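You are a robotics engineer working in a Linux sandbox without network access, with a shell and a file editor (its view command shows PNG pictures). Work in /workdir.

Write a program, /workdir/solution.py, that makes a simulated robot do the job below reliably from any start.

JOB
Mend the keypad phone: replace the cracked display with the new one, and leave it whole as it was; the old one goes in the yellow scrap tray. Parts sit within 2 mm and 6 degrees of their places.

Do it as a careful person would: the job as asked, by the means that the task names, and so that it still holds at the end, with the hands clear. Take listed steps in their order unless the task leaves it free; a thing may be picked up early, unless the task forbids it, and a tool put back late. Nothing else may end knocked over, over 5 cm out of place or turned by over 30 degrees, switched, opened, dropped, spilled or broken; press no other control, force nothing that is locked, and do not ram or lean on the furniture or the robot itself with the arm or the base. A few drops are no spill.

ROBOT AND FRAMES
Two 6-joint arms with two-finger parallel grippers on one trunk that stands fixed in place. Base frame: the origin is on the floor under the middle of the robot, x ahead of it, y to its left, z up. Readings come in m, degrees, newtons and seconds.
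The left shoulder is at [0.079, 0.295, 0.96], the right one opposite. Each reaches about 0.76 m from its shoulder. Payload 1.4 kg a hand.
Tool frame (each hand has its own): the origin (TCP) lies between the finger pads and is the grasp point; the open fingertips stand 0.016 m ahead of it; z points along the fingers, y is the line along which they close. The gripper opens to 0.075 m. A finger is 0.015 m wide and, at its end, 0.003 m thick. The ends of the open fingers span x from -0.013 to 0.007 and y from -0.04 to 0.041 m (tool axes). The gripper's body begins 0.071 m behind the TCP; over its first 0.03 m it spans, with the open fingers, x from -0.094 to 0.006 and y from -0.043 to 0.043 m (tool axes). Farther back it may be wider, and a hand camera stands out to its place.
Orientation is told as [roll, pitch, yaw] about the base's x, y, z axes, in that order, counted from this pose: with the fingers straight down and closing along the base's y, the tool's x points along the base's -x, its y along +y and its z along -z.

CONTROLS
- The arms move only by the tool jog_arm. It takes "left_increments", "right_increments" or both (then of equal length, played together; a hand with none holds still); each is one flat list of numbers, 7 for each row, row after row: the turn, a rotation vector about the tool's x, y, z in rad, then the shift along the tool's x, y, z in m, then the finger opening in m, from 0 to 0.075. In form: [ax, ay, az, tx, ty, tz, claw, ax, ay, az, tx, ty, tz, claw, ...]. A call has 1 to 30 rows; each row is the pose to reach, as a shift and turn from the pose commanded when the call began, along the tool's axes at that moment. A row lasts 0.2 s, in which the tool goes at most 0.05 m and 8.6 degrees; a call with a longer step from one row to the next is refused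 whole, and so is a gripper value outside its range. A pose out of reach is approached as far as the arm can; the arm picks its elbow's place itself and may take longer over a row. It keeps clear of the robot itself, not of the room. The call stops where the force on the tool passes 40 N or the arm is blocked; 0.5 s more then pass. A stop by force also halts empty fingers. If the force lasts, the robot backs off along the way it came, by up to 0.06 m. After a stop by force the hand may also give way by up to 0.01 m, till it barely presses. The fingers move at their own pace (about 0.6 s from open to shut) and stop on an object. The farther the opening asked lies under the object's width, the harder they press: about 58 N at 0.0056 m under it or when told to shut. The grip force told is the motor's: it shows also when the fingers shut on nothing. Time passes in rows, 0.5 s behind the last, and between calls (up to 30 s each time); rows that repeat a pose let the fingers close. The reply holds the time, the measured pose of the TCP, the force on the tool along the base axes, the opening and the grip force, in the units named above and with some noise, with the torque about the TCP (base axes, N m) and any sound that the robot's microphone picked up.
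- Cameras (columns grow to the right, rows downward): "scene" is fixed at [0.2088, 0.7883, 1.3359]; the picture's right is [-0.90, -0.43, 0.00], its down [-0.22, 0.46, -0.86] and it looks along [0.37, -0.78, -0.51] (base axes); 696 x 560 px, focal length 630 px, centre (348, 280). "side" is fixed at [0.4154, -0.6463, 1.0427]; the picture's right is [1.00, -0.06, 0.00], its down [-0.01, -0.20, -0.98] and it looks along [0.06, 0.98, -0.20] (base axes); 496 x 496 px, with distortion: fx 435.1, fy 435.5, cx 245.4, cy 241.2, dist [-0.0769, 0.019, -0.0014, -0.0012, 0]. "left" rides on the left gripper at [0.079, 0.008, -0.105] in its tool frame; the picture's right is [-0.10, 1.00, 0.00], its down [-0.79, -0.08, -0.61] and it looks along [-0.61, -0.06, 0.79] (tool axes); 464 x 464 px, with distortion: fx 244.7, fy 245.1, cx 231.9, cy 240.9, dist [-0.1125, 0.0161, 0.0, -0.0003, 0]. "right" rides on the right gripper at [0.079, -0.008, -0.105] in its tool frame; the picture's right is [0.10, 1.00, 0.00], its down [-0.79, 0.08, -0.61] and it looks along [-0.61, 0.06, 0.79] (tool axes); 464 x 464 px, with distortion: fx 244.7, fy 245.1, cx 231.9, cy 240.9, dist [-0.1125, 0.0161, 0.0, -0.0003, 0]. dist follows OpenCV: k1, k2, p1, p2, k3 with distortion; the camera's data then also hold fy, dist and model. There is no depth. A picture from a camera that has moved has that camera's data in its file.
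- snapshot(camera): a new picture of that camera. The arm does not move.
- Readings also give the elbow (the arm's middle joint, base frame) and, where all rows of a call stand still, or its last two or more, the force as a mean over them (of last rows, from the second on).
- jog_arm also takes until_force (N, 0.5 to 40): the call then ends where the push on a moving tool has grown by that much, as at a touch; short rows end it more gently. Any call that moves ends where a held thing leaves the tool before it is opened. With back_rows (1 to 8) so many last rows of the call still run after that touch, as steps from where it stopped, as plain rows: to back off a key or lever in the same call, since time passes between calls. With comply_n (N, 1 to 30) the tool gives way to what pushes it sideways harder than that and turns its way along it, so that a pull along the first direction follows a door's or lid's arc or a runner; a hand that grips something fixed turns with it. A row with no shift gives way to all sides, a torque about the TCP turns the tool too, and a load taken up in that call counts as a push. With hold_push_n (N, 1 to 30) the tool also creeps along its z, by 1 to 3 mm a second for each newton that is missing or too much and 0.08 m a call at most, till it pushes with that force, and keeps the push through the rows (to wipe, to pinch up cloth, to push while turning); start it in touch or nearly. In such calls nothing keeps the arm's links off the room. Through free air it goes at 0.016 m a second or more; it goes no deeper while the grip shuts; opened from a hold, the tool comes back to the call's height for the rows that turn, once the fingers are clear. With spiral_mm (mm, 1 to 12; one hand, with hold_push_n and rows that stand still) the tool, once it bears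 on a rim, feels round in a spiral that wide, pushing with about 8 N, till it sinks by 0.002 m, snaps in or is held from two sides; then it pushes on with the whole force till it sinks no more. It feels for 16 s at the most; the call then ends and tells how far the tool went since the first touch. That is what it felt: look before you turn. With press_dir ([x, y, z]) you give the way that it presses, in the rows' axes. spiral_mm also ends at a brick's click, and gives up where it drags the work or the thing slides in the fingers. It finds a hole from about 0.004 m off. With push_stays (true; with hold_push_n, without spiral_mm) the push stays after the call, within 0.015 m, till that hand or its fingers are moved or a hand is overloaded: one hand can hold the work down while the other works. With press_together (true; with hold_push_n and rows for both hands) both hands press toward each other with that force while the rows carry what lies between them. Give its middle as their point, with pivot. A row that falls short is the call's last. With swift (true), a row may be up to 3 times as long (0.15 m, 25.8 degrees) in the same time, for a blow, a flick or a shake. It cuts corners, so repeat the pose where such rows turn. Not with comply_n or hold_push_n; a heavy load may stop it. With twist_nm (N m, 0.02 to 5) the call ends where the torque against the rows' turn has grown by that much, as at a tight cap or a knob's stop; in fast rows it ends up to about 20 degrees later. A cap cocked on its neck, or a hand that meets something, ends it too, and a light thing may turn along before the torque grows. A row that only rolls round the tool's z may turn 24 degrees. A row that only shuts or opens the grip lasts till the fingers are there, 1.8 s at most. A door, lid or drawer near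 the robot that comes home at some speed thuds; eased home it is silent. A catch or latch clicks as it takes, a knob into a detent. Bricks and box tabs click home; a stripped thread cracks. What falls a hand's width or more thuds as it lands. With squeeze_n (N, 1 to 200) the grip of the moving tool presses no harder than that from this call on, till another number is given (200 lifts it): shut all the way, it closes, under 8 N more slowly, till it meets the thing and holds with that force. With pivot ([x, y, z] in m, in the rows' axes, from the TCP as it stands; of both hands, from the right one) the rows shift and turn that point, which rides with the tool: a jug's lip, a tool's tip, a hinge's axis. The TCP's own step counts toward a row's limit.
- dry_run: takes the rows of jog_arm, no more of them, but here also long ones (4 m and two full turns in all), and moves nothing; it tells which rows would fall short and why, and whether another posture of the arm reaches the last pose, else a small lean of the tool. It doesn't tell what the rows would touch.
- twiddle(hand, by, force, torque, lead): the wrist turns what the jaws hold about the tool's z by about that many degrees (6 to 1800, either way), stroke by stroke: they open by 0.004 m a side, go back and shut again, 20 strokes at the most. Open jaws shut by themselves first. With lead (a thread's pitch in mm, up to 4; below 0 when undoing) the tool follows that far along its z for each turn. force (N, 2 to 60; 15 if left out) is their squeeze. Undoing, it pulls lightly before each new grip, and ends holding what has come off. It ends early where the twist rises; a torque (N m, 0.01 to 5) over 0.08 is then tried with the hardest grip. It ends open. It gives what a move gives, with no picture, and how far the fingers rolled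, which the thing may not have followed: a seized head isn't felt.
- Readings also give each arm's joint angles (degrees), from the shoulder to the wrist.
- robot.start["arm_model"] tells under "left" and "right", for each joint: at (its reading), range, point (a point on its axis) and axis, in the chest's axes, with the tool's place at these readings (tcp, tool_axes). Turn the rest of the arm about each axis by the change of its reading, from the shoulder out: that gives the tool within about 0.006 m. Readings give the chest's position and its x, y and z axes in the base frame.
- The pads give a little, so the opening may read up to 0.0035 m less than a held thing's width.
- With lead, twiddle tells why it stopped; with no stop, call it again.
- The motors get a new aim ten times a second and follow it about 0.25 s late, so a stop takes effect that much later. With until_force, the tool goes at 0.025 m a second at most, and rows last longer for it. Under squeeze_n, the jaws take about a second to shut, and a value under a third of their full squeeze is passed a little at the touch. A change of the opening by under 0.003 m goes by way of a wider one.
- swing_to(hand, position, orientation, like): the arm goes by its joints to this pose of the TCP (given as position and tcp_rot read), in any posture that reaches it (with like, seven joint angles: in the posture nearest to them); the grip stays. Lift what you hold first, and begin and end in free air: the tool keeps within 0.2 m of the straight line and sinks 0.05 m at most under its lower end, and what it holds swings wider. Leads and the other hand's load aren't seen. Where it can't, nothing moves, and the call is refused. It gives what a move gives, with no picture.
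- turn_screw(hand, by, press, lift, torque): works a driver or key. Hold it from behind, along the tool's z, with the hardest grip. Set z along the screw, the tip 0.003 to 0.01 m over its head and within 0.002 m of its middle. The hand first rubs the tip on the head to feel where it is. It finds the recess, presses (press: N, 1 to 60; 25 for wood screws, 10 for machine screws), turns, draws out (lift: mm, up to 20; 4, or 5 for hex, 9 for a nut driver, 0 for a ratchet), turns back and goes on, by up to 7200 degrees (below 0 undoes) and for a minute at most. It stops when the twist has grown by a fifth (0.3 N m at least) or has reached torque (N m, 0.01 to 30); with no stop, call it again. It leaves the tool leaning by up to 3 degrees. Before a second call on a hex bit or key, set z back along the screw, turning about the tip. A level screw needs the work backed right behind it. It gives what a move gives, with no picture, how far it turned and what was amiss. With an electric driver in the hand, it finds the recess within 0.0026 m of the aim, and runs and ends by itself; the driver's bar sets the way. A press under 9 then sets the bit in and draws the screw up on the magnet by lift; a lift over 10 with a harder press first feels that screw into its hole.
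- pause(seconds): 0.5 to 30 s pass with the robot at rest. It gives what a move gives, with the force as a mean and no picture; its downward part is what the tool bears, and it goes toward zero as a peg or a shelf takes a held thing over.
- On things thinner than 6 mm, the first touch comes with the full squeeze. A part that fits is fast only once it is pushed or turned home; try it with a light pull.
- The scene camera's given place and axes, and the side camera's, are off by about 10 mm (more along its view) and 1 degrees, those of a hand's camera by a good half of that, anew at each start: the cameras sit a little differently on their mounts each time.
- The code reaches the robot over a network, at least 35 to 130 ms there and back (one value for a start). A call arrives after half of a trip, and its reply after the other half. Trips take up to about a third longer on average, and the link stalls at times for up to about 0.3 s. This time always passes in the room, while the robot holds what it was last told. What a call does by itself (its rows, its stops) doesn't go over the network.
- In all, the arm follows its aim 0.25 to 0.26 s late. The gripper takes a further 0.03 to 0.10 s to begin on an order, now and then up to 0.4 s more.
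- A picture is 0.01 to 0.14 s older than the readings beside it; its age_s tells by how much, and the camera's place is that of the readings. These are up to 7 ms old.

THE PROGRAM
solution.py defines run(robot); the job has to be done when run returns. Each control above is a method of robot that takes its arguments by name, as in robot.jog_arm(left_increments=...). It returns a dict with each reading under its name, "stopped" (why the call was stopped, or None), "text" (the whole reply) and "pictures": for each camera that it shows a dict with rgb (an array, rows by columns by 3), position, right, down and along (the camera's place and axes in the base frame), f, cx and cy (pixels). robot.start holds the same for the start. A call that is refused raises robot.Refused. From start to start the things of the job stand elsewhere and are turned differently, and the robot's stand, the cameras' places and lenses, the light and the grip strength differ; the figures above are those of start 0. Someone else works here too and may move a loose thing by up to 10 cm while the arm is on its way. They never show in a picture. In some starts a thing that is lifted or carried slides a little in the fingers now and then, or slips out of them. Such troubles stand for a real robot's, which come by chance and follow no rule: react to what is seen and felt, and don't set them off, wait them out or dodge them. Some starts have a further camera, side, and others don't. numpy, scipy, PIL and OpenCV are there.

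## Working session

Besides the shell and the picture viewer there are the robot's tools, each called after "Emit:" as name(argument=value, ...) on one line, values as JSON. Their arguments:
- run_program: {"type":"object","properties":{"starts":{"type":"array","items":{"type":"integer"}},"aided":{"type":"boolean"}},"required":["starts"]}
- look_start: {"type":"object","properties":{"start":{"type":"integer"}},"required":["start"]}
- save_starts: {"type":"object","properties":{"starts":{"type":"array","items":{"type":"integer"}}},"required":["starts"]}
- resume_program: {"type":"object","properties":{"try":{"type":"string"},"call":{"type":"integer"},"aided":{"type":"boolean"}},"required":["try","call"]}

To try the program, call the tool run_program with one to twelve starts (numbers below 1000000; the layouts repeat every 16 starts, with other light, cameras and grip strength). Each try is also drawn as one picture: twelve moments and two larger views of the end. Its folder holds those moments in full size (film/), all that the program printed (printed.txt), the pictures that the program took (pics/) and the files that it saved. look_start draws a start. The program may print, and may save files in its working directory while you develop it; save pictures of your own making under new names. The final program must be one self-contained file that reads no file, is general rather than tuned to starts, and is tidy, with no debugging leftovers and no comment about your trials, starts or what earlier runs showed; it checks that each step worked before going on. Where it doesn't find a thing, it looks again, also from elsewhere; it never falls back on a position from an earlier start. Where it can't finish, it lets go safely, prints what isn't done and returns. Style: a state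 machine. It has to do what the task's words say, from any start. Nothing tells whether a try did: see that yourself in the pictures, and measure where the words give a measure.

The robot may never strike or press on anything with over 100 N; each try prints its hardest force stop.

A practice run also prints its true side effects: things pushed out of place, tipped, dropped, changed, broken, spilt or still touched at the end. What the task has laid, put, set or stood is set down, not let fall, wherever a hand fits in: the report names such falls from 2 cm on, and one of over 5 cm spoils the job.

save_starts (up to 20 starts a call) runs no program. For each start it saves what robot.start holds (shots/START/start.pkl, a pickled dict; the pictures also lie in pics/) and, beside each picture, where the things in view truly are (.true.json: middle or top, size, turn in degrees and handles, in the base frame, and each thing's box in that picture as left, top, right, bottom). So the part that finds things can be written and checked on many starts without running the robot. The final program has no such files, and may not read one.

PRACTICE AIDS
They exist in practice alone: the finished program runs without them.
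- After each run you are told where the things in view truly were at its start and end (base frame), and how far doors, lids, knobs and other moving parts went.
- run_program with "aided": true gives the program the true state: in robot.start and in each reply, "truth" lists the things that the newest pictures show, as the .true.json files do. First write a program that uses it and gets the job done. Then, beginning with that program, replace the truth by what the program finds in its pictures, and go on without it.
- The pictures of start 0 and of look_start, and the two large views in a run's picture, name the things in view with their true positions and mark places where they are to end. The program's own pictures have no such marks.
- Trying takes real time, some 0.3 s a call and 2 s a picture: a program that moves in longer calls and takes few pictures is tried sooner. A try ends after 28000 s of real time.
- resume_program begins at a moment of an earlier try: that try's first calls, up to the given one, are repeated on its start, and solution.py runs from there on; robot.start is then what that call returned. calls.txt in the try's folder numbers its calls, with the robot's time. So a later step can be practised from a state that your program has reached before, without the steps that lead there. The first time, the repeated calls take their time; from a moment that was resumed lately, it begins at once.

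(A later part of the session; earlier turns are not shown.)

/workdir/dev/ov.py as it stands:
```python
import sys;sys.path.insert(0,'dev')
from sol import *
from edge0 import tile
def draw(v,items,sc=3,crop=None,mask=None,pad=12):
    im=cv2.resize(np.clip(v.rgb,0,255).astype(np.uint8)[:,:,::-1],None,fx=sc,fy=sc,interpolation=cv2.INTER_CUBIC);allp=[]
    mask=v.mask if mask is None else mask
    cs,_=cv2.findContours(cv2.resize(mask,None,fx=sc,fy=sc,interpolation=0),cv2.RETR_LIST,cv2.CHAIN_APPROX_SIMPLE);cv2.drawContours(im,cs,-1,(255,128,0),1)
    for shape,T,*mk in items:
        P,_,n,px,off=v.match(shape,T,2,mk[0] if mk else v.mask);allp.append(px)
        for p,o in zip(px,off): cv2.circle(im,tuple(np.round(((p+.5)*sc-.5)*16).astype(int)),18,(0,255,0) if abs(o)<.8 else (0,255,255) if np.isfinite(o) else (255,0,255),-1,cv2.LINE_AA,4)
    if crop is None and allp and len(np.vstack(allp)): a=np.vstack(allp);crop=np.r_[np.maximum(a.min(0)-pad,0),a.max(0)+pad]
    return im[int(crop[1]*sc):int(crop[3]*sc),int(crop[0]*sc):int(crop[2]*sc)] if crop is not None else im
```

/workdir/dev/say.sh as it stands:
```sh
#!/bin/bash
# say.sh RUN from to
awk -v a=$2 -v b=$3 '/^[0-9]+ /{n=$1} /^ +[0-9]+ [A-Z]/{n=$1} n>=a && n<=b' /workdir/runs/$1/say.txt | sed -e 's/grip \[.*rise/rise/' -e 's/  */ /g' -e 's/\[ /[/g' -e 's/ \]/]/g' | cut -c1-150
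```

```bash
cd /workdir && n=$(grep -n 'FOUND  phone' runs/031_start32/say.txt | head -1 | cut -d: -f1); m=$(grep -n '== advance cracked' runs/031_start32/say.txt | cut -d: -f1); sed -n "$n,${m}p" runs/031_start32/say.txt | grep -vE 'VICE|_MAT|TRAY|nudge|swing|travel.move|relax' | cut -c1-170
```

```text
== FOUND  phone [-91, -116, -1, 0, 0, -39]
== plan cracked display
      hold 0 [0.0, 2.0] left [0.  0.  1.7 0.  0.  0. ] stop ('spares mat', array([ -9.4,  61.7,   0. ,   0. ,   0. , -76.9]))
== approach cracked display
137 l approach.travel t 319.7 [445.8  90.   57.7  -0.5  -0.5 -42.4] err [3.4 0.  1.7] lag [ 0.4 -2.   5.1] F [-1.1, 0.2, 0.7] w 41.9 el 63
      138 OLD_DISPLAY reach 25 OK 118/118 x3 d [-11.4   1.8   1.8   0.1  -0.4  -0.1] 0.1
      hand in part [ 3.8 -2.3 59.3  0.3  0.2 -0.1] grip [0.  0.  1.7 0.  0.  0. ] rise 1.3 lean [0.5 0.4 0. ]
== grasp cracked display
139 l grasp.creep t 324.3 [445.4  92.7  16.1  -0.1  -0.5 -42.3] err [ 1.2 -0.4  1.3] lag [ 2.8 -2.3  7.1] F [0.3, -1.0, 2.1] w 41.9 el 68
      140 OLD_DISPLAY reach 6 OK 118/118 x1 d [ 0.8  0.8 -1.  -0.1 -0.4  0.1] 0.0
      hand in part [ 1.4  0.2 15.1 -0.  -0.2 -0.1] grip [0.  0.  1.7 0.  0.  0. ] rise 0.2 lean [0.2 0.1 0. ]
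141 l grasp.creep t 326.8 [445.4  92.8   4.6  -0.3  -0.9 -42.4] err [ 1.2 -0.1  1.3] lag [ 3.2 -2.2  7.1] F [-0.1, -0.4, 1.5] w 41.9 el 69
      142 OLD_DISPLAY reach 6 OK 118/118 x1 d [ 0.   0.1 -0.1  0.1  0.2 -0. ] 0.0
      hand in part [ 1.3  0.6  4.8 -0.2 -0.5 -0.2] grip [0.  0.  1.7 0.  0.  0. ] rise 0.1 lean [0.1 0.1 0. ]
145 l grasp.grip t 330.6 [443.6  93.6   2.   -0.4  -0.6 -42.5]  lag [-2.4  0.8 -1.6] F [-0.4, -0.2, 0.2] w 32.7 el 69
      146 OLD_DISPLAY reach 6 OK 74/74 x1 d [ 0.3  0.3 -0.  -0.  -0.   0.1] 0.0
      hand in part [-0.7  0.1  1.9 -0.4 -0.2 -0.2] grip [0.  0.  1.7 0.  0.  0. ] rise -0.4 lean [-0.   0.1  0. ]
== lift cracked display
147 l lift.move t 333.1 [442.1  94.3  22.9  -0.8  -0.  -42.4] err [-2.1 -0.7 -2.9] lag [-4.   2.1 -8.7] F [0.9, 0.2, -1.2] w 32.7 el 67
== carry cracked display
149 l carry.travel t 336.2 [409.8  29.4  47.   -0.1  -0.2 -54. ] err [ 0.6 -0.9 -1. ] lag [-1.5  0.4  2.4] F [-6.7, 5.3, -0.1] w 32.7 el 62
      150 OLD_DISPLAY reach 15 OK 64/73 x1 d [-0.1  0.   0.2 -0.1 -0.1  0.2] 0.0
      held [-0.6  0.1  1.7 -0.3 -0.1 -0.4]
== set_down cracked display
151 l set_down.creep t 340.4 [414.9  26.8  14.9  -0.1  -0.3 -53.8] err [1.1 0.5 1.3] lag [-0.3  0.4  4.9] F [-2.5, 3.6, 1.0] w 32.7 el 61
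      152 OLD_DISPLAY reach 15 OK 74/74 x1 d [-0.  -0.  -0.1 -0.   0.2 -0.2] 0.0
      held [-0.6  0.1  1.8 -0.3 -0.3 -0.2]
153 l set_down.creep t 343.3 [416.4  28.3   3.6  -0.2  -0.5 -54.9] err [1.5 0.2 1.8] lag [ 3.1 -2.8  7.7] F [0.4, 1.0, 2.6] w 32.7 el 63
154 l touch_down.press t 344.3 [415.9  27.7   3.4  -0.2  -0.6 -54.9]  lag [ 3.9 -2.9 14.5] F [1.9, -1.3, 4.3] w 32.7 el 63
156 l let_go.grip t 347.4 [416.1  27.6   5.2  -0.1  -0.5 -55. ]  lag [-0.2  0.2  0.3] F [-0.5, 1.1, 0.4] w 39.1 el 62
158 l let_go.move t 350.6 [413.3  29.8  44.5  -0.4   0.3 -55. ] err [-3.5 -1.1 -3.5] lag [-4.3  3.4 -9.6] F [-1.0, 1.0, -2.2] w 39.1 el 59
== inspect cracked display
      159 OLD_DISPLAY reach 20 OK 118/118 x1 d [-0.   0.9 -1.3 -0.2 -4.1 -1.8] 0.0
      hand in part [ 0.2 -1.4 42.7  0.   4.6  1. ] grip [0.  0.  1.7 0.  0.  0. ] rise -3.5 lean [ 0.7 -0.1  0. ]
== plan cracked display
160 l withdraw.move t 353.0 [412.9  30.8  61.2  -0.2   0.5 -54.9] err [-1.3 -0.2 -1.8] lag [-2.1  1.9 -7.8] F [4.4, -5.5, -2.2] w 39.1 el 57
161 l withdraw.travel t 357.3 [268.6 369.7 199.3  -0.1   0.2  -0.3] err [-1.4 -0.3 -0.7] lag [-1.5 -0.5 -4.3] F [0.3, 0.0, -1.0] w 39.1 el 111
      hold 0 [0.0, 2.0] right [0.  0.  1.7 0.  0.  0. ] stop None
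== approach cracked display
163 r approach.travel t 362.6 [415.8  28.   56.9  -0.2  -4.3 -55.9] err [-0.2 -0.7  0.9] lag [0.9 0.2 4.5] F [2.0, 1.4, 0.1] w 42.0 el 62
      164 OLD_DISPLAY reach 25 OK 118/118 x1 d [-0.3  0.3 -0.2 -0.3 -1.3 -0.4] 0.0
      hand in part [11.6 -2.6 51.2 -0.3 -0.3 -2.8] grip [0.  0.  1.7 0.  0.  0. ] rise -3.7 lean [-1.5  0.5 -0. ]
== grasp cracked display
165 r grasp.creep t 367.0 [413.   35.3  14.9  -0.4  -5.6 -53.3] err [ 0.9 -0.6  0.4] lag [1.9 0.5 6.7] F [-0.7, -1.5, -0.7] w 42.0 el 64
      166 OLD_DISPLAY reach 6 OK 118/118 x1 d [-0.6 -0.6 -0.7 -0.1 -1.  -0.2] 0.0
      hand in part [ 1.5 -0.1 14.4  0.   0.9  0. ] grip [0.  0.  1.7 0.  0.  0. ] rise -3.7 lean [-1.5  0.5 -0. ]
167 r grasp.creep t 369.5 [412.6  35.8   4.8  -0.3  -6.3 -53.3] err [-0.1  0.1  1.4] lag [2.  1.8 7.7] F [-2.0, -3.2, 1.7] w 42.0 el 64
      168 OLD_DISPLAY reach 6 OK 118/118 x1 d [-0.4 -0.4 -0.6 -0.1 -0.2 -0. ] 0.0
      hand in part [-0.4  0.1  4.2  0.2  0.5 -0. ] grip [0.  0.  1.7 0.  0.  0. ] rise -3.7 lean [-1.5  0.5 -0. ]
172 r grasp.grip t 374.7 [413.8  36.    2.5  -0.1  -6.2 -53.5]  lag [ 0.3 -0.9 -0.9] F [2.5, 2.6, 0.2] w 33.1 el 64
      173 OLD_DISPLAY reach 6 OK 73/73 x1 d [ 2.   1.7  0.6  0.1 -0.1 -0.5] 0.0
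      hand in part [-1.6 -0.2  1.9  0.4  0.7  0.3] grip [0.  0.  1.7 0.  0.  0. ] rise -3.7 lean [-1.5  0.5 -0. ]
== lift cracked display
174 r lift.move t 377.6 [411.8  34.4  22.4  -0.7  -6.3 -53.4] err [ 0.4 -2.5 -3.7] lag [ -3.4  -3.2 -10.1] F [0.6, 0.5, -2.4] w 33.1 el 63
== carry cracked display
176 r carry.travel t 383.6 [583.3 -59.1  49.4   0.1 -27.4  25.4] err [ 2.2 -1.5  1.4] lag [0.4 0.1 4.6] F [-5.3, -2.1, 0.0] w 33.1 el 56
      177 OLD_DISPLAY reach 15 OK 50/75 x4 d [ 0.5  0.1  0.1  0.2 -2.6  0.1] 0.2
      held [-1.9 -0.3  1.9  0.2  3.3  0.2]
== carry cracked display
178 r carry.travel t 392.6 [488.4 -73.7  43.9  -0.7   3.5 -53.1] err [ 0.2 -2.9 -4.1] lag [-1.3 -0.8 -8. ] F [0.3, 0.5, -1.0] w 33.1 el 55
      179 OLD_DISPLAY reach 15 OK 70/74 x1 d [-0.3 -0.  -0.3  0.1  2.3  0.1] 0.0
      held [-1.7 -0.2  2.2  0.1  1.1  0.1]
== set_down cracked display
180 r set_down.creep t 395.8 [491.9 -73.5  14.7  -0.2   1.3 -53.6] err [-0.7 -0.5  0.6] lag [-2.2 -0.2 -1.8] F [0.5, 0.3, -0.6] w 33.1 el 57
      181 OLD_DISPLAY reach 15 OK 73/74 x1 d [-0.1  0.   0.1  0.1  0.  -0.1] 0.0
      held [-1.6 -0.2  2.1 -0.   1.   0.2]
182 r set_down.creep t 398.4 [490.4 -72.5   1.8  -0.5   1.3 -53.2] err [-0.4 -2.1 -0.3] lag [0.5 0.1 6.1] F [-3.7, -2.1, 0.9] w 33.1 el 58
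183 r touch_down.press t 399.8 [490.7 -73.4  -0.7  -0.6   0.9 -53.2]  lag [ 7.7  7.  15.2] F [-6.2, -2.1, 4.1] w 33.1 el 58
184 r touch_down.press t 400.6 [491.7 -73.4  -0.5  -0.4   0.8 -53.2]  lag [ 8.4  7.8 17.9] F [2.6, 0.2, 3.6] w 33.1 el 58
186 r let_go.grip t 403.4 [491.7 -73.1   1.1  -0.4   1.1 -53.3]  lag [-0.7 -0.5 -0.2] F [-2.1, -0.8, -0.7] w 39.1 el 58
188 r let_go.move t 406.8 [490.8 -73.9  45.   -0.7   1.2 -53.3] err [ 0.  -1.5 -3. ] lag [-2.9 -1.6 -9.4] F [2.7, 1.1, -1.5] w 39.1 el 55
== inspect cracked display
      189 OLD_DISPLAY reach 20 OK 118/118 x1 d [-0.9 -0.3  0.3  0.1 -0.  -0.1] 0.0
      hand in part [-1.6 -1.9 45.6 -0.6  1.2  0.2] grip [0.  0.  1.7 0.  0.  0. ] rise -2.8 lean [-1.   0.7 -0. ]
== plan cracked display
      hold 0 [0.0, 2.0] right [0.  0.  1.7 0.  0.  0. ] stop None
== approach cracked display
191 r approach.travel t 439.0 [490.2 -74.4  50.8  -0.7   0.2 -53.7] err [-1.  -2.2 -5.2] lag [ -3.8  -1.8 -11.3] F [1.3, 0.9, -2.9] w 42.5 el 55
      192 OLD_DISPLAY reach 25 OK 118/118 x1 d [-0.1  0.   0.4  0.  -0.3  0.1] 0.0
      hand in part [-0.2 -3.  51.7 -0.6  0.5 -0.3] grip [0.  0.  1.7 0.  0.  0. ] rise -2.6 lean [-1.   0.6 -0. ]
== grasp cracked display
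193 r grasp.creep t 443.3 [491.2 -73.   11.9  -0.3  -0.2 -53.5] err [-0.5 -1.2 -1.1] lag [1.  0.6 5.3] F [-1.2, -0.5, 0.5] w 42.5 el 58
      194 OLD_DISPLAY reach 6 OK 118/118 x1 d [ 0.4  0.1 -1.1  0.  -0.2 -0.2] 0.0
      hand in part [-1.3 -1.1 14.3 -0.3  0.4  0.1] grip [0.  0.  1.7 0.  0.  0. ] rise -1.9 lean [-0.9  0.7 -0. ]
195 r grasp.creep t 445.9 [491.5 -74.    1.2  -0.3  -0.4 -53.5] err [ 0.1 -1.3 -0.1] lag [1.4 0.1 6.2] F [3.8, 1.6, 1.2] w 42.4 el 60
      196 OLD_DISPLAY reach 6 OK 118/118 x1 d [ 0.1  0.  -0.4  0.   0.1 -0. ] 0.0
      hand in part [-1.5 -1.4  2.6 -0.5 -0.   0.2] grip [0.  0.  1.7 0.  0.  0. ] rise -2.1 lean [-1.   0.8 -0. ]
201 r grasp.grip t 451.8 [493.6 -73.6   2.8  -0.2  -0.5 -53.5]  lag [1.  0.6 0.9] F [3.6, 2.2, 1.1] w 32.8 el 59
      202 OLD_DISPLAY reach 6 OK 83/83 x1 d [ 0.3  0.8 -0.1  0.  -0.1  0.4] 0.0
      hand in part [-1.2 -0.2  4.8 -0.1 -0.1 -0.1] grip [0.  0.  1.7 0.  0.  0. ] rise -2.4 lean [-1.   0.8 -0. ]
203 r grasp.grip t 454.0 [493.3 -73.4   2.5  -0.1  -0.6 -53.5]  lag [0.7 0.8 0.9] F [0.0, 0.1, -0.5] w 42.4 el 59
== plan cracked display
      hold 0 [np.float64(0.8), np.float64(2.8)] right [0.  0.  1.7 0.  0.  0. ] stop None
== approach cracked display
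206 r approach.travel t 487.1 [491.2 -74.5  53.6  -0.5  -0.5 -53. ] err [-1.2 -2.6 -2.4] lag [-4.3 -0.8 -8.9] F [-5.1, -3.3, -0.9] w 42.4 el 55
      207 OLD_DISPLAY reach 25 OK 118/118 x1 d [-0.4 -0.1  1.1 -0.   0.  -0.1] 0.0
      hand in part [-0.6 -2.3 55.7 -0.3  0.1  0.4] grip [0.  0.  1.7 0.  0.  0. ] rise -2.5 lean [-0.9  0.7 -0. ]
== grasp cracked display
208 r grasp.creep t 491.2 [493.7 -72.9  12.9  -0.2  -0.5 -53.3] err [-1.2  0.5  0.5] lag [1.9 2.2 6.9] F [-3.7, -1.1, 1.6] w 42.4 el 58
      209 OLD_DISPLAY reach 6 OK 118/118 x1 d [ 0.2  0.1 -0.8  0.1 -0.2  0.1] 0.0
      hand in part [-0.4  0.2 15.5 -0.2  0.2  0. ] grip [0.  0.  1.7 0.  0.  0. ] rise -1.7 lean [-0.9  0.7 -0. ]
210 r grasp.creep t 493.8 [494.4 -73.2   3.5   0.4  -0.7 -53.3] err [-0.1  1.1  2.4] lag [3.2 1.7 8.7] F [0.7, -0.1, 1.4] w 42.4 el 60
      211 OLD_DISPLAY reach 6 OK 118/118 x1 d [ 0.1  0.  -0.2 -0.   0.2 -0. ] 0.0
      hand in part [-0.2  0.6  5.2  0.1 -0.2  0. ] grip [0.  0.  1.7 0.  0.  0. ] rise -2.1 lean [-0.9  0.8 -0. ]
216 r grasp.grip t 499.7 [493.1 -72.9   2.1  -0.2  -0.5 -53.3]  lag [-0.9 -0.2  0.2] F [-3.4, -1.5, 0.5] w 33.1 el 59
      217 OLD_DISPLAY reach 6 OK 78/78 x1 d [ 0.2  0.1  0.9  0.  -0.1  0.2] 0.0
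      hand in part [-0.9 -0.2  3.1 -0.1  0.1 -0.2] grip [0.  0.  1.7 0.  0.  0. ] rise -2.4 lean [-0.9  0.8 -0. ]
218 r grasp.grip t 501.1 [493.3 -73.1   1.8  -0.   -0.5 -53.3]  lag [-0.7 -0.3  0.2] F [-1.9, -0.1, 0.6] w 41.9 el 59
== plan cracked display
      hold 0 [0.8, 2.0] right [0.  0.  1.7 0.  0.  0. ] stop None
== approach cracked display
221 r approach.travel t 534.1 [491.6 -74.5  52.2  -0.5  -0.5 -53. ] err [-0.3 -2.2 -3.8] lag [ -3.2  -1.7 -10.2] F [-1.9, -0.5, -1.7] w 41.9 el 55
      222 OLD_DISPLAY reach 25 OK 118/118 x1 d [-0.9 -0.1  0.7  0.1  0.3 -0. ] 0.0
      hand in part [-0.3 -2.  52.4 -0.6 -0.1  0.1] grip [0.  0.  1.7 0.  0.  0. ] rise -2.7 lean [-0.9  0.7 -0. ]
== grasp cracked display
223 r grasp.creep t 538.2 [493.9 -73.2  14.9   0.4  -0.5 -53.1] err [0.5 0.4 1.9] lag [2.8 0.7 8.2] F [0.4, 0.1, 1.8] w 41.9 el 59
      224 OLD_DISPLAY reach 6 OK 118/118 x1 d [ 0.5  0.1 -1.2 -0.1 -0.3 -0.1] 0.0
      hand in part [-0.7  0.2 17.3  0.3  0.1  0.1] grip [0.  0.  1.7 0.  0.  0. ] rise -2.0 lean [-1.   0.7 -0. ]
225 r grasp.creep t 541.0 [494.5 -73.1   2.2   0.1  -0.5 -53.3] err [-0.1  0.7  0.9] lag [0.6 0.5 5.6] F [-3.0, -1.0, 1.0] w 41.9 el 59
      226 OLD_DISPLAY reach 6 OK 118/118 x1 d [ 0.1 -0.  -0.5  0.2  0.4  0.1] 0.0
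      hand in part [-0.7  0.7  4.1 -0.1 -0.2 -0.1] grip [0.  0.  1.7 0.  0.  0. ] rise -2.4 lean [-0.7  0.8  0. ]
232 r grasp.grip t 547.8 [495.8 -72.    2.3   0.3  -0.4 -53.2]  lag [0.8 0.5 0.4] F [1.2, 0.5, 0.9] w 33.1 el 58
      233 OLD_DISPLAY reach 6 OK 83/83 x1 d [ 0.2  2.5  0.   0.1 -0.1  0.1] 0.0
      hand in part [-0.5 -0.2  4.3  0.  -0.2 -0.2] grip [0.  0.  1.7 0.  0.  0. ] rise -2.6 lean [-0.9  0.8 -0. ]
234 r grasp.grip t 548.9 [495.2 -72.3   0.4   0.3  -0.5 -53.2]  lag [ 0.2  0.1 -1.3] F [0.0, -0.3, -0.4] w 42.4 el 59
== plan cracked display
      hold 0 [np.float64(1.7), np.float64(2.7)] right [0.  0.  1.7 0.  0.  0. ] stop None
== approach cracked display
237 r approach.travel t 582.1 [495.7 -72.5  54.8   0.1  -0.2 -52.9] err [ 0.  -0.7 -1.2] lag [-1.5 -1.9 -7.8] F [-1.3, 0.6, -0.3] w 42.4 el 53
      238 OLD_DISPLAY reach 25 OK 118/118 x1 d [-0.3 -0.1  1.  -0.1 -0.2 -0.1] 0.0
      hand in part [-0.2  0.1 56.2  0.   0.2  0.3] grip [0.  0.  1.7 0.  0.  0. ] rise -2.5 lean [-1.   0.7 -0. ]
== grasp cracked display
239 r grasp.creep t 586.4 [496.4 -73.   13.3   0.2  -0.7 -53.1] err [0.8 0.2 0.9] lag [2.9 0.4 7.3] F [-5.3, -0.8, 2.5] w 42.4 el 57
      240 OLD_DISPLAY reach 6 OK 118/118 x1 d [ 0.   0.  -0.5 -0.1  0.  -0. ] 0.0
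      hand in part [ 0.4 -0.1 15.4  0.1 -0.   0.1] grip [0.  0.  1.7 0.  0.  0. ] rise -1.9 lean [-0.9  0.7 -0. ]
241 r grasp.creep t 589.0 [494.4 -72.7   1.2  -0.1  -0.5 -53. ] err [-0.2 -1.3 -0.2] lag [1.1 0.3 6.1] F [-2.7, -1.0, 1.0] w 42.4 el 58
      242 OLD_DISPLAY reach 6 OK 118/118 x1 d [ 0.2  0.  -0.4  0.   0.3  0. ] 0.0
      hand in part [-0.4 -1.5  3.1 -0.1 -0.1  0.1] grip [0.  0.  1.7 0.  0.  0. ] rise -2.4 lean [-0.8  0.8 -0. ]
246 r grasp.grip t 594.0 [495.9 -72.3   0.7   0.2  -0.5 -53. ]  lag [-0.5 -0.2 -0.7] F [-1.9, -2.0, -0.8] w 32.8 el 58
      247 OLD_DISPLAY reach 6 OK 76/76 x1 d [ 0.1  0.3  0.4  0.1 -0.2  0.2] 0.0
      hand in part [-0.2 -0.2  2.6  0.  -0.2 -0.1] grip [0.  0.  1.7 0.  0.  0. ] rise -2.4 lean [-1.1  0.8 -0. ]
== lift cracked display
248 r lift.move t 596.5 [492.9 -73.3  20.2  -0.5  -0.5 -53. ] err [-0.6 -2.9 -4.5] lag [ -4.6  -2.1 -10.9] F [0.3, 0.0, -2.1] w 32.8 el 57
== carry cracked display
250 r carry.travel t 603.7 [620.7 -29.7  50.2   0.1 -32.8  25.9] err [2.7 0.1 2.2] lag [0.4 2.  5.6] F [7.3, 4.0, 0.5] w 32.8 el 40
      251 OLD_DISPLAY reach 15 OK 49/77 x4 d [ 0.6  0.   0.   0.  -2.9  0. ] 0.2
      held [-0.7 -0.3  2.6 -0.   2.8 -0.1]
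252 r carry.travel t 608.9 [577.3 -32.2  44.9   0.  -29.1  27.2] err [-0.1 -0.2 -3.1] lag [-0.8 -2.1 -7.6] F [8.1, 3.5, -1.2] w 32.8 el 58
      253 OLD_DISPLAY reach 15 OK 48/75 x4 d [ 0.9 -0.1 -1.4  0.  -0.9  0.1] 0.1
      held [-1.5 -0.1  4.1 -0.   3.7 -0.2]
== set_down cracked display
254 r set_down.creep t 612.9 [576.9 -30.9  31.7  -0.2 -28.1  27.4] err [-0.8 -0.5  1.5] lag [ 1.1 -0.   6. ] F [-4.9, -2.3, 0.0] w 32.8 el 56
      255 OLD_DISPLAY reach 15 OK 53/80 x4 d [ 0.1  0.  -0.8  0.2  1.5  0.2] 0.1
      held [-1.7 -0.1  4.8 -0.2  2.2 -0.4]
256 r set_down.creep t 616.3 [576.6 -31.5  18.4   0.1 -29.7  27.1] err [-0.1 -0.4 -0.3] lag [ 0.2 -0.3  0.6] F [-1.1, -0.3, 0.3] w 32.8 el 60
257 r touch_down.press t 618.9 [572.2 -33.6  14.   -0.  -28.8  27.3]  lag [18.1  9.9 24.7] F [2.5, 1.6, 5.0] w 32.8 el 60
258 r touch_down.press t 619.9 [571.9 -33.5  13.3  -0.  -28.8  27.3]  lag [21.9 11.9 27.6] F [4.1, 2.2, 5.1] w 32.8 el 60
260 r let_go.grip t 624.2 [573.4 -32.7  15.9  -0.  -29.2  27.3]  lag [-0.6 -0.4 -0.4] F [-2.9, -1.4, -1.6] w 38.3 el 60
262 r let_go.move t 627.0 [571.6 -34.   41.8  -0.  -28.8  27.3] err [-2.4 -0.3 -6.2] lag [ -3.7  -2.2 -13.5] F [-0.2, -0.7, -2.3] w 38.3 el 59
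== inspect cracked display
      263 OLD_DISPLAY reach 20 FAIL 69/118 uneven x7 d [-10.2  -0.1  -3.6  -0.6   0.8  -0.6] 0.3
      263 OLD_DISPLAY reach 40 FAIL 72/118 uneven x7 d [-8.6 -0.2 -5.9 -1.2  6.8 -1. ] 0.4
== search cracked display
265 r search.travel t 630.8 [494.3 -32.1  87.2  -0.1 -24.6  -0. ] err [-1.4 -0.3 -2.8] lag [ 1.  -0.  -5.8] F [3.6, 2.3, -1.3] w 38.3 el 72
266 r search.grip t 632.0 [494.1 -31.9  87.6  -0.1 -24.6   0.1]  lag [ 0.8  0.2 -5.4] F [3.4, 1.7, -0.5] w 74.4 el 72
      267 OLD_DISPLAY reach 120 FAIL 81/118 x49 d [  1.1   0.3   5.5   2.6  -0.8 177.4] 9.3
      267 DISPLAY_BACK reach 120 FAIL 68/88 uneven x49 d [ -21.8   42.7   37.5   10.3   -3.5 -110.9] 5.9
268 r withdraw.move t 648.3 [493.9 -32.5  86.8  -0.1 -23.8   0.1] err [-0.3 -0.7 -0. ] lag [-0.3 -0.7 -0. ] F [-2.7, -1.1, -0.2] w 74.4 el 72
269 r withdraw.travel t 652.6 [ 269.4 -321.8  199.7   -0.3    0.1    0.1] err [-0.6 -1.8 -0.3] lag [ 2.9  0.1 -1.3] F [3.1, 0.0, 1.3] w 74.4 el 114
270 l search.travel t 657.1 [495.8  58.1  89.8   0.1 -25.   -0.2] err [ 0.1 -0.1 -0.2] lag [-1.5  2.1  2.4] F [-6.8, 4.0, -0.5] w 39.1 el 78
271 l search.grip t 658.3 [496.5  57.2  89.5  -0.2 -25.    0.2]  lag [-0.8  1.2  2.1] F [-4.2, 3.3, -0.7] w 75.1 el 78
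      272 OLD_DISPLAY reach 120 OK 100/118 x49 d [-53.1 -85.5   3.8  -2.1  -0.9  -4.8] 8.8
== FOUND  scrap  [-24, -14, 4, -2, -1, 14]
== advance cracked display
```

```bash
cd /workdir && dev/say.sh 031_start32 175 178 | cut -c1-170; dev/say.sh 031_start32 195 202 | cut -c1-170; dev/say.sh 031_start32 210 217 | cut -c1-170;  dev/say.sh 031_start32 225 233 | cut -c1-170; dev/say.sh 031_start32 249 253 | cut -c1-170; head -20 runs/031_start32/say.txt | cut -c1-150
```

```text
175 r travel.move t 379.3 [409.9 32.8 43.7 -1.1 -6.3 -53.3] err [0.1 -2.5 -4.3] lag [-3.4 -2.7 -10.7] F [0.2, 0.1, -0.9] w 33.1 el 62
176 r carry.travel t 383.6 [583.3 -59.1 49.4 0.1 -27.4 25.4] err [2.2 -1.5 1.4] lag [0.4 0.1 4.6] F [-5.3, -2.1, 0.0] w 33.1 el 56
 177 OLD_DISPLAY reach 15 OK 50/75 x4 d [0.5 0.1 0.1 0.2 -2.6 0.1] 0.2
 held [-1.9 -0.3 1.9 0.2 3.3 0.2]
 177 TRAY reach 35 OK 48/64 x22 d [-22.7 39.7 -17.8 -0.2 0.1 1.4] 1.3
== carry cracked display
178 r carry.travel t 392.6 [488.4 -73.7 43.9 -0.7 3.5 -53.1] err [0.2 -2.9 -4.1] lag [-1.3 -0.8 -8.] F [0.3, 0.5, -1.0] w 33.1 el 55
195 r grasp.creep t 445.9 [491.5 -74. 1.2 -0.3 -0.4 -53.5] err [0.1 -1.3 -0.1] lag [1.4 0.1 6.2] F [3.8, 1.6, 1.2] w 42.4 el 60
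 196 SPARES_MAT reach 8 OK 63/63 x1 d [0.6 -0.8 0.3 0. -0.2 -0.2] 0.0
 196 OLD_DISPLAY reach 6 OK 118/118 x1 d [0.1 0. -0.4 0. 0.1 -0.] 0.0
 hand in part [-1.5 -1.4 2.6 -0.5 -0. 0.2] rise -2.1 lean [-1. 0.8 -0.]
197 r grasp.nudge t 447.0 [491.4 -74.3 0.7 -0.6 -0.4 -53.5] lag [1.3 -0.1 6.5] F [-1.2, 0.2, 1.1] w 42.4 el 60
198 r grasp.nudge t 448.0 [491.5 -74.3 0.7 -0.6 -0.4 -53.5] lag [1.4 -0.1 7.3] F [-0.5, -0.7, 2.5] w 42.4 el 60
199 r grasp.nudge t 449.0 [491.8 -75. 0.1 -0.6 -0.4 -53.6] lag [1.7 -0.8 7.5] F [-5.4, -2.5, 3.3] w 42.4 el 60
200 r relax.press t 450.2 [491.3 -75.1 1.2 -0.7 -0.4 -53.6] lag [-1.3 -0.9 -0.7] F [-7.2, -3.2, -0.2] w 42.5 el 60
201 r grasp.grip t 451.8 [493.6 -73.6 2.8 -0.2 -0.5 -53.5] lag [1. 0.6 0.9] F [3.6, 2.2, 1.1] w 32.8 el 59
 202 SPARES_MAT reach 8 OK 63/63 x1 d [-0.2 -0.2 0.3 0.1 0.1 -0.] 0.0
 202 OLD_DISPLAY reach 6 OK 83/83 x1 d [0.3 0.8 -0.1 0. -0.1 0.4] 0.0
 hand in part [-1.2 -0.2 4.8 -0.1 -0.1 -0.1] rise -2.4 lean [-1. 0.8 -0.]
210 r grasp.creep t 493.8 [494.4 -73.2 3.5 0.4 -0.7 -53.3] err [-0.1 1.1 2.4] lag [3.2 1.7 8.7] F [0.7, -0.1, 1.4] w 42.4 el 60
 211 SPARES_MAT reach 8 OK 63/63 x1 d [0.1 0.5 0.4 0. -0.1 0.1] 0.0
 211 OLD_DISPLAY reach 6 OK 118/118 x1 d [0.1 0. -0.2 -0. 0.2 -0.] 0.0
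 hand in part [-0.2 0.6 5.2 0.1 -0.2 0.] rise -2.1 lean [-0.9 0.8 -0.]
212 r grasp.nudge t 494.9 [493.3 -73.4 0.3 -0.1 -0.6 -53.3] lag [2. 1.4 8.2] F [-1.3, 0.0, 2.4] w 42.4 el 60
213 r grasp.nudge t 495.9 [493.2 -73.4 0.3 -0.1 -0.6 -53.3] lag [1.9 1.4 8.8] F [-1.2, -0.3, 2.3] w 42.4 el 60
214 r grasp.nudge t 496.9 [493.3 -73.5 0.1 -0.1 -0.6 -53.3] lag [2. 1.3 9.2] F [-1.7, -1.2, 3.7] w 41.9 el 60
215 r relax.press t 498.1 [493.6 -73.2 1. -0.1 -0.6 -53.3] lag [-0.5 -0.5 -0.9] F [-0.7, -0.6, 0.3] w 41.8 el 60
216 r grasp.grip t 499.7 [493.1 -72.9 2.1 -0.2 -0.5 -53.3] lag [-0.9 -0.2 0.2] F [-3.4, -1.5, 0.5] w 33.1 el 59
 217 SPARES_MAT reach 8 OK 63/63 x1 d [-0.3 0.2 0.3 0. 0.1 0.1] 0.0
 217 OLD_DISPLAY reach 6 OK 78/78 x1 d [0.2 0.1 0.9 0. -0.1 0.2] 0.0
 hand in part [-0.9 -0.2 3.1 -0.1 0.1 -0.2] rise -2.4 lean [-0.9 0.8 -0.]
225 r grasp.creep t 541.0 [494.5 -73.1 2.2 0.1 -0.5 -53.3] err [-0.1 0.7 0.9] lag [0.6 0.5 5.6] F [-3.0, -1.0, 1.0] w 41.9 el 59
 226 SPARES_MAT reach 8 OK 63/63 x1 d [-0.1 -0.1 0.2 -0.2 -0. 0.] 0.0
 226 OLD_DISPLAY reach 6 OK 118/118 x1 d [0.1 -0. -0.5 0.2 0.4 0.1] 0.0
 hand in part [-0.7 0.7 4.1 -0.1 -0.2 -0.1] rise -2.4 lean [-0.7 0.8 0.]
227 r grasp.nudge t 542.2 [493.9 -73.1 0.1 -0.1 -0.3 -53.3] lag [0.1 0.5 5.4] F [-4.7, -1.7, 1.2] w 41.9 el 59
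228 r grasp.nudge t 543.2 [493.9 -73.1 0.1 -0.1 -0.3 -53.3] lag [0.1 0.5 5.9] F [-3.5, -1.1, 0.6] w 41.9 el 59
229 r grasp.nudge t 544.2 [494.2 -73.2 0.1 -0.1 -0.3 -53.2] lag [0.4 0.4 6.4] F [-2.0, -1.0, 1.6] w 41.9 el 59
230 r grasp.nudge t 545.2 [494.2 -73.2 0.1 -0.1 -0.3 -53.2] lag [0.4 0.4 6.9] F [-2.0, -0.9, 2.2] w 41.9 el 59
231 r relax.press t 546.4 [494.1 -73.2 1.4 -0.1 -0.3 -53.2] lag [-0.9 -0.8 -0.5] F [-4.7, -1.5, 1.1] w 41.9 el 59
232 r grasp.grip t 547.8 [495.8 -72. 2.3 0.3 -0.4 -53.2] lag [0.8 0.5 0.4] F [1.2, 0.5, 0.9] w 33.1 el 58
 233 SPARES_MAT reach 8 OK 63/63 x1 d [0.3 0.3 0.3 0.2 0. -0.] 0.0
 233 OLD_DISPLAY reach 6 OK 83/83 x1 d [0.2 2.5 0. 0.1 -0.1 0.1] 0.0
 hand in part [-0.5 -0.2 4.3 0. -0.2 -0.2] rise -2.6 lean [-0.9 0.8 -0.]
249 r travel.move t 599.0 [490.5 -74.8 43.7 -1. -0.4 -53.] err [-0.3 -2.8 -4.3] lag [-4.1 -2.1 -10.7] F [-1.4, -0.6, -2.1] w 32.8 el 56
250 r carry.travel t 603.7 [620.7 -29.7 50.2 0.1 -32.8 25.9] err [2.7 0.1 2.2] lag [0.4 2. 5.6] F [7.3, 4.0, 0.5] w 32.8 el 40
 251 OLD_DISPLAY reach 15 OK 49/77 x4 d [0.6 0. 0. 0. -2.9 0.] 0.2
 held [-0.7 -0.3 2.6 -0. 2.8 -0.1]
 251 TRAY reach 35 FAIL 66/96 uneven x22 d [4.3 -8.3 -22.7 -1.9 0.9 -0.2] 1.3
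 251 TRAY reach 120 FAIL 61/99 x10 d [-4. -23. 7.3 -0.2 2.2 0.5] 1.7
 251 TRAY reach 36.19478553604096 OK 77/86 x4 d [-11.9 -8.7 -0.6 0.5 0.3 9.] 0.4
252 r carry.travel t 608.9 [577.3 -32.2 44.9 0. -29.1 27.2] err [-0.1 -0.2 -3.1] lag [-0.8 -2.1 -7.6] F [8.1, 3.5, -1.2] w 32.8 el 58
 253 OLD_DISPLAY reach 15 OK 48/75 x4 d [0.9 -0.1 -1.4 0. -0.9 0.1] 0.1
 held [-1.5 -0.1 4.1 -0. 3.7 -0.2]
 253 TRAY reach 35 OK 73/74 x1 d [1.5 2.8 -0.2 0.6 0.3 -0.1] 0.0
== set_down cracked display
      0 fingers reach 24 OK 92/92 x8 d [ 0.6  1.3 -2.4 -0.2 -0.5  0.3] 2.1
      0 fingers reach 24 OK 88/92 x8 d [ 2.5  1.9 -5.2 -0.  -0.2  0.3] 1.7
== survey cover
1 swing [ 322.   226.2 1030.3] [-0.5 -0.1 -0. ] -> [ 322.1  226.2 1030.3] [-0.5, -0.1, 0.0] 4.9
2 swing [272.1 -18.4 994.8] [ 0.4 -0.2  0.2] -> [272.1 -18.5 994.8] [0.4, -0.2, 0.2] 5.7
3 r withdraw.move t 6.5 [272.2 -18.4 239.8   0.4  -0.2   0.2] err [0. 0. 0.] lag [ 0. -0. -0.] F [-0.3, 0.3, 1.0] w 74.8 el 71
4 r withdraw.travel t 10.0 [ 269.8 -322.6  200.6   -0.7    0.1   -0.2] err [-0.2 -2.6  0.6] lag [ 0.1 -0.4  4.1] F [-0.4, 1.1, 1.2] w 74.8 el 114
      4 CLOSED_PHONE reach 50.566787519082126 OK 270/314 x4 d [12.8 -2.4 -5.8 -0.2 -0.2 -3.5] 0.4
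      4 RIBBED_MAT reach 72.40338389882064 FAIL 154/165 uneven x4 d [ 24.2 -25.7  -8.2   1.8   1.7  -1.5] 0.3
      4 RIBBED_MAT reach 72.40338389882064 FAIL 107/154 uneven x4 d [-1.4 12.  -4.8  3.2  0.9  1.5] 0.2
      4 RIBBED_MAT reach 72.40338389882064 OK 203/248 x4 d [ 2.7 11.9 -9.6 -0.2 -1.3  0.6] 0.3
      4 SPARES_MAT reach 29.449108645254444 OK 88/88 x4 d [ 3.2 -5.  -3.2  0.5  0.6 23. ] 0.1
      4 TRAY reach 36.19478553604096 OK 50/53 x4 d [ 26.9  32.9 -12.1   1.    2.3 -82.6] 0.1
== plan cover
      hold 0 [0.0, np.float64(7.7)] left [  0.    0.    6.9   0.  -24.    0. ] stop None
== approach cover
5 swing [ 322.1  226.2 1030.3] [-0.5 -0.1  0. ] -> [ 322.   226.2 1030.3] [-0.5, -0.1, 0.0] 13.3
6 l approach.travel t 16.7 [536.  186.1  71.4   0.2 -23.9  -3.7] err [-0.4 -0.   0.4] lag [-2.5  1.1  3. ] F [-1.9, 1.3, 1.2] w 65.9 el 85
      7 VICE reach 35 OK 85/106 x22 d [ 5.5 15.6 -1.5  1.4 -0.8 -0. ] 4.4
      7 COVER reach 25 OK 140/142 x1 d [-0.4 -0.1  0.9 -0.1  0.4  0.1] 0.1
```

```bash
cd /workdir && for r in runs/02[5-9]* runs/03*; do [ -f $r/say.txt ] && echo -n "$(basename $r): " && grep -o 'rise -\?[0-9.]*' $r/say.txt | awk '{v=$2; if(NR==1||v<a)a=v; if(NR==1||v>b)b=v} END{printf "%s..%s; ", a, b}'; done; echo; python3 dev/fv.py 031_start32 177:TRAY 253:TRAY 4:TRAY; grep -hE '(TRAY|VICE|_MAT) reach (35|120) OK' runs/029*/say.txt runs/03*/say.txt | sed 's/\[ */[/' | awk '{split($6,a,"/"); z=$11; if (z<0) z=-z; if (z>7) print}' | cut -c1-100
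```

```text
025_start9: ..; 026_start0: -4.3..1.1; 026_start13: -2.0..2.1; 026_start2: -7.9..-0.5; 026_start4: -14.7..0.9; 026_start5: -6.0..-0.9; 026_start9: -2.8..2.2; 027_start10: -15.2..-1.6; 027_start4: -18.4..-2.0; 027_start5: -6.0..-0.8; 027_start6: -4.2..1.3; 027_start7: -8.1..0.1; 027_start8: -7.5..-1.3; 029_start1: -4.2..1.6; 029_start10: -4.9..5.8; 029_start11: -8.4..-1.9; 029_start12: -6.3..1.0; 029_start14: -4.3..2.2; 029_start15: -7.8..0.1; 029_start3: -4.3..0.4; 029_start8: -9.9..-0.9; 030_start17: -3.3..1.0; 030_start18: -7.6..-0.3; 030_start19: -3.7..1.1; 030_start22: -2.2..2.4; 030_start23: -6.8..2.1; 030_start24: -7.9..-0.4; 030_start26: -14.5..-1.7; 030_start27: -8.0..-1.0; 030_start28: -6.0..0.4; 030_start29: -2.2..1.4; 030_start30: -4.2..1.5; 030_start31: -2.4..-0.3; 031_start32: -4.3..2.2; 031_start33: -4.1..1.5; 031_start34: -3.0..-1.1; 031_start35: -4.4..0.6; 031_start37: -6.4..6.8; 031_start38: -0.3..0.2; 
      10 VICE reach 35 OK 149/153 x1 d [-4.6  0.1  9.1  2.1 -3.1  1.6] 0.0
      78 RIBBED_MAT reach 35 OK 68/72 x1 d [1.5 -3.1  8.  -1.   0.3  0.2] 0.0
      98 VICE reach 35 OK 159/161 x1 d [0.2  1.1 -7.5  0.4 -0.4 -0.1] 0.0
      109 SPARES_MAT reach 35 OK 81/81 x1 d [-5.8  6.4  7.4 -0.2  0.5 -0.2] 0.1
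      126 VICE reach 35 OK 137/185 x22 d [0.6  2.5 -9.4  0.3 -1.8  0. ] 4.4
      82 VICE reach 35 OK 160/164 x1 d [1.2  0.1 10.  -0.  -0.7 -0. ] 0.1
      88 VICE reach 35 OK 191/196 x1 d [-2.7 -0.1 -8.7  0.1  0.5  0. ] 0.1
      79 SPARES_MAT reach 35 OK 51/51 x4 d [-5.9 -5.   8.8 -0.2  0.1  0.9] 0.6
      177 TRAY reach 35 OK 48/64 x22 d [-22.7  39.7 -17.8  -0.2   0.1   1.4] 1.3
      179 SPARES_MAT reach 35 OK 77/77 x7 d [1.4 -2.7 15.7 -0.5 -0.3 -0.1] 0.4Traceback (most recent call last):
  File "/workdir/dev/fv.py", line 24, in <module>
    e=es[-1];v=view(run,e);sh=getattr(sol,e['name']);big=sh.radius>40
               ~~~~^^^^^^^
  File "/workdir/dev/fv.py", line 16, in view
    p,cam=pic(run,e['n'])
          ~~~^^^^^^^^^^^^
  File "/workdir/dev/fv.py", line 12, in pic
    f=sorted((g for g in glob.glob(f'runs/{run}/pics/*.png') if '/000_' not in g),key=lambda g:int(g.split('/')[-1].split('_')[0]))[calls.index(n)]
                                                                                                                                    ~~~~~~~~~~~^^^
ValueError: 4 is not in list
```

View /tmp/a.png

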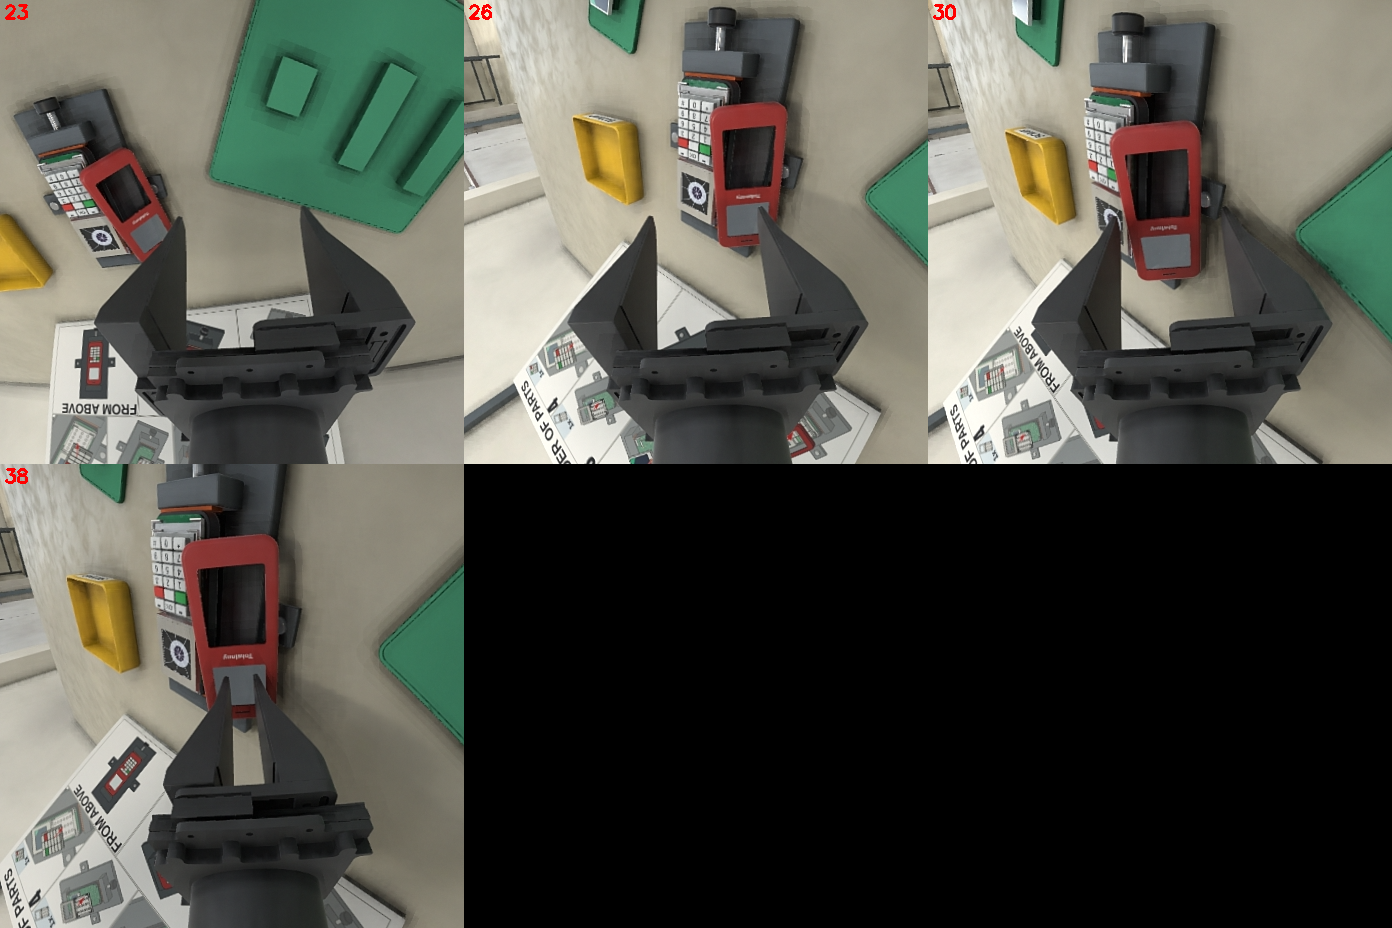

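```bash
cd /workdir && python3 dev/fv.py 031_start32 177:TRAY 251:TRAY 253:TRAY && grep -hE 'TRAY reach (35|120|8) ' runs/02[6-9]*/say.txt runs/03*/say.txt | awk '{print $4,$5,$6}' | sort | uniq -c | awk '{split($4,a,"/"); k=$2" "$3" "int(20*a[1]/a[2])*5; c[k]+=$1} END{for(k in c) print k, c[k]}' | sort
```

```text
120 FAIL 60 2
120 OK 95 1
35 FAIL 50 1
35 FAIL 65 2
35 OK 100 19
35 OK 60 1
35 OK 65 1
35 OK 75 1
35 OK 85 3
35 OK 90 8
35 OK 95 35
8 OK 100 8
8 OK 85 4
8 OK 90 3
8 OK 95 6
```

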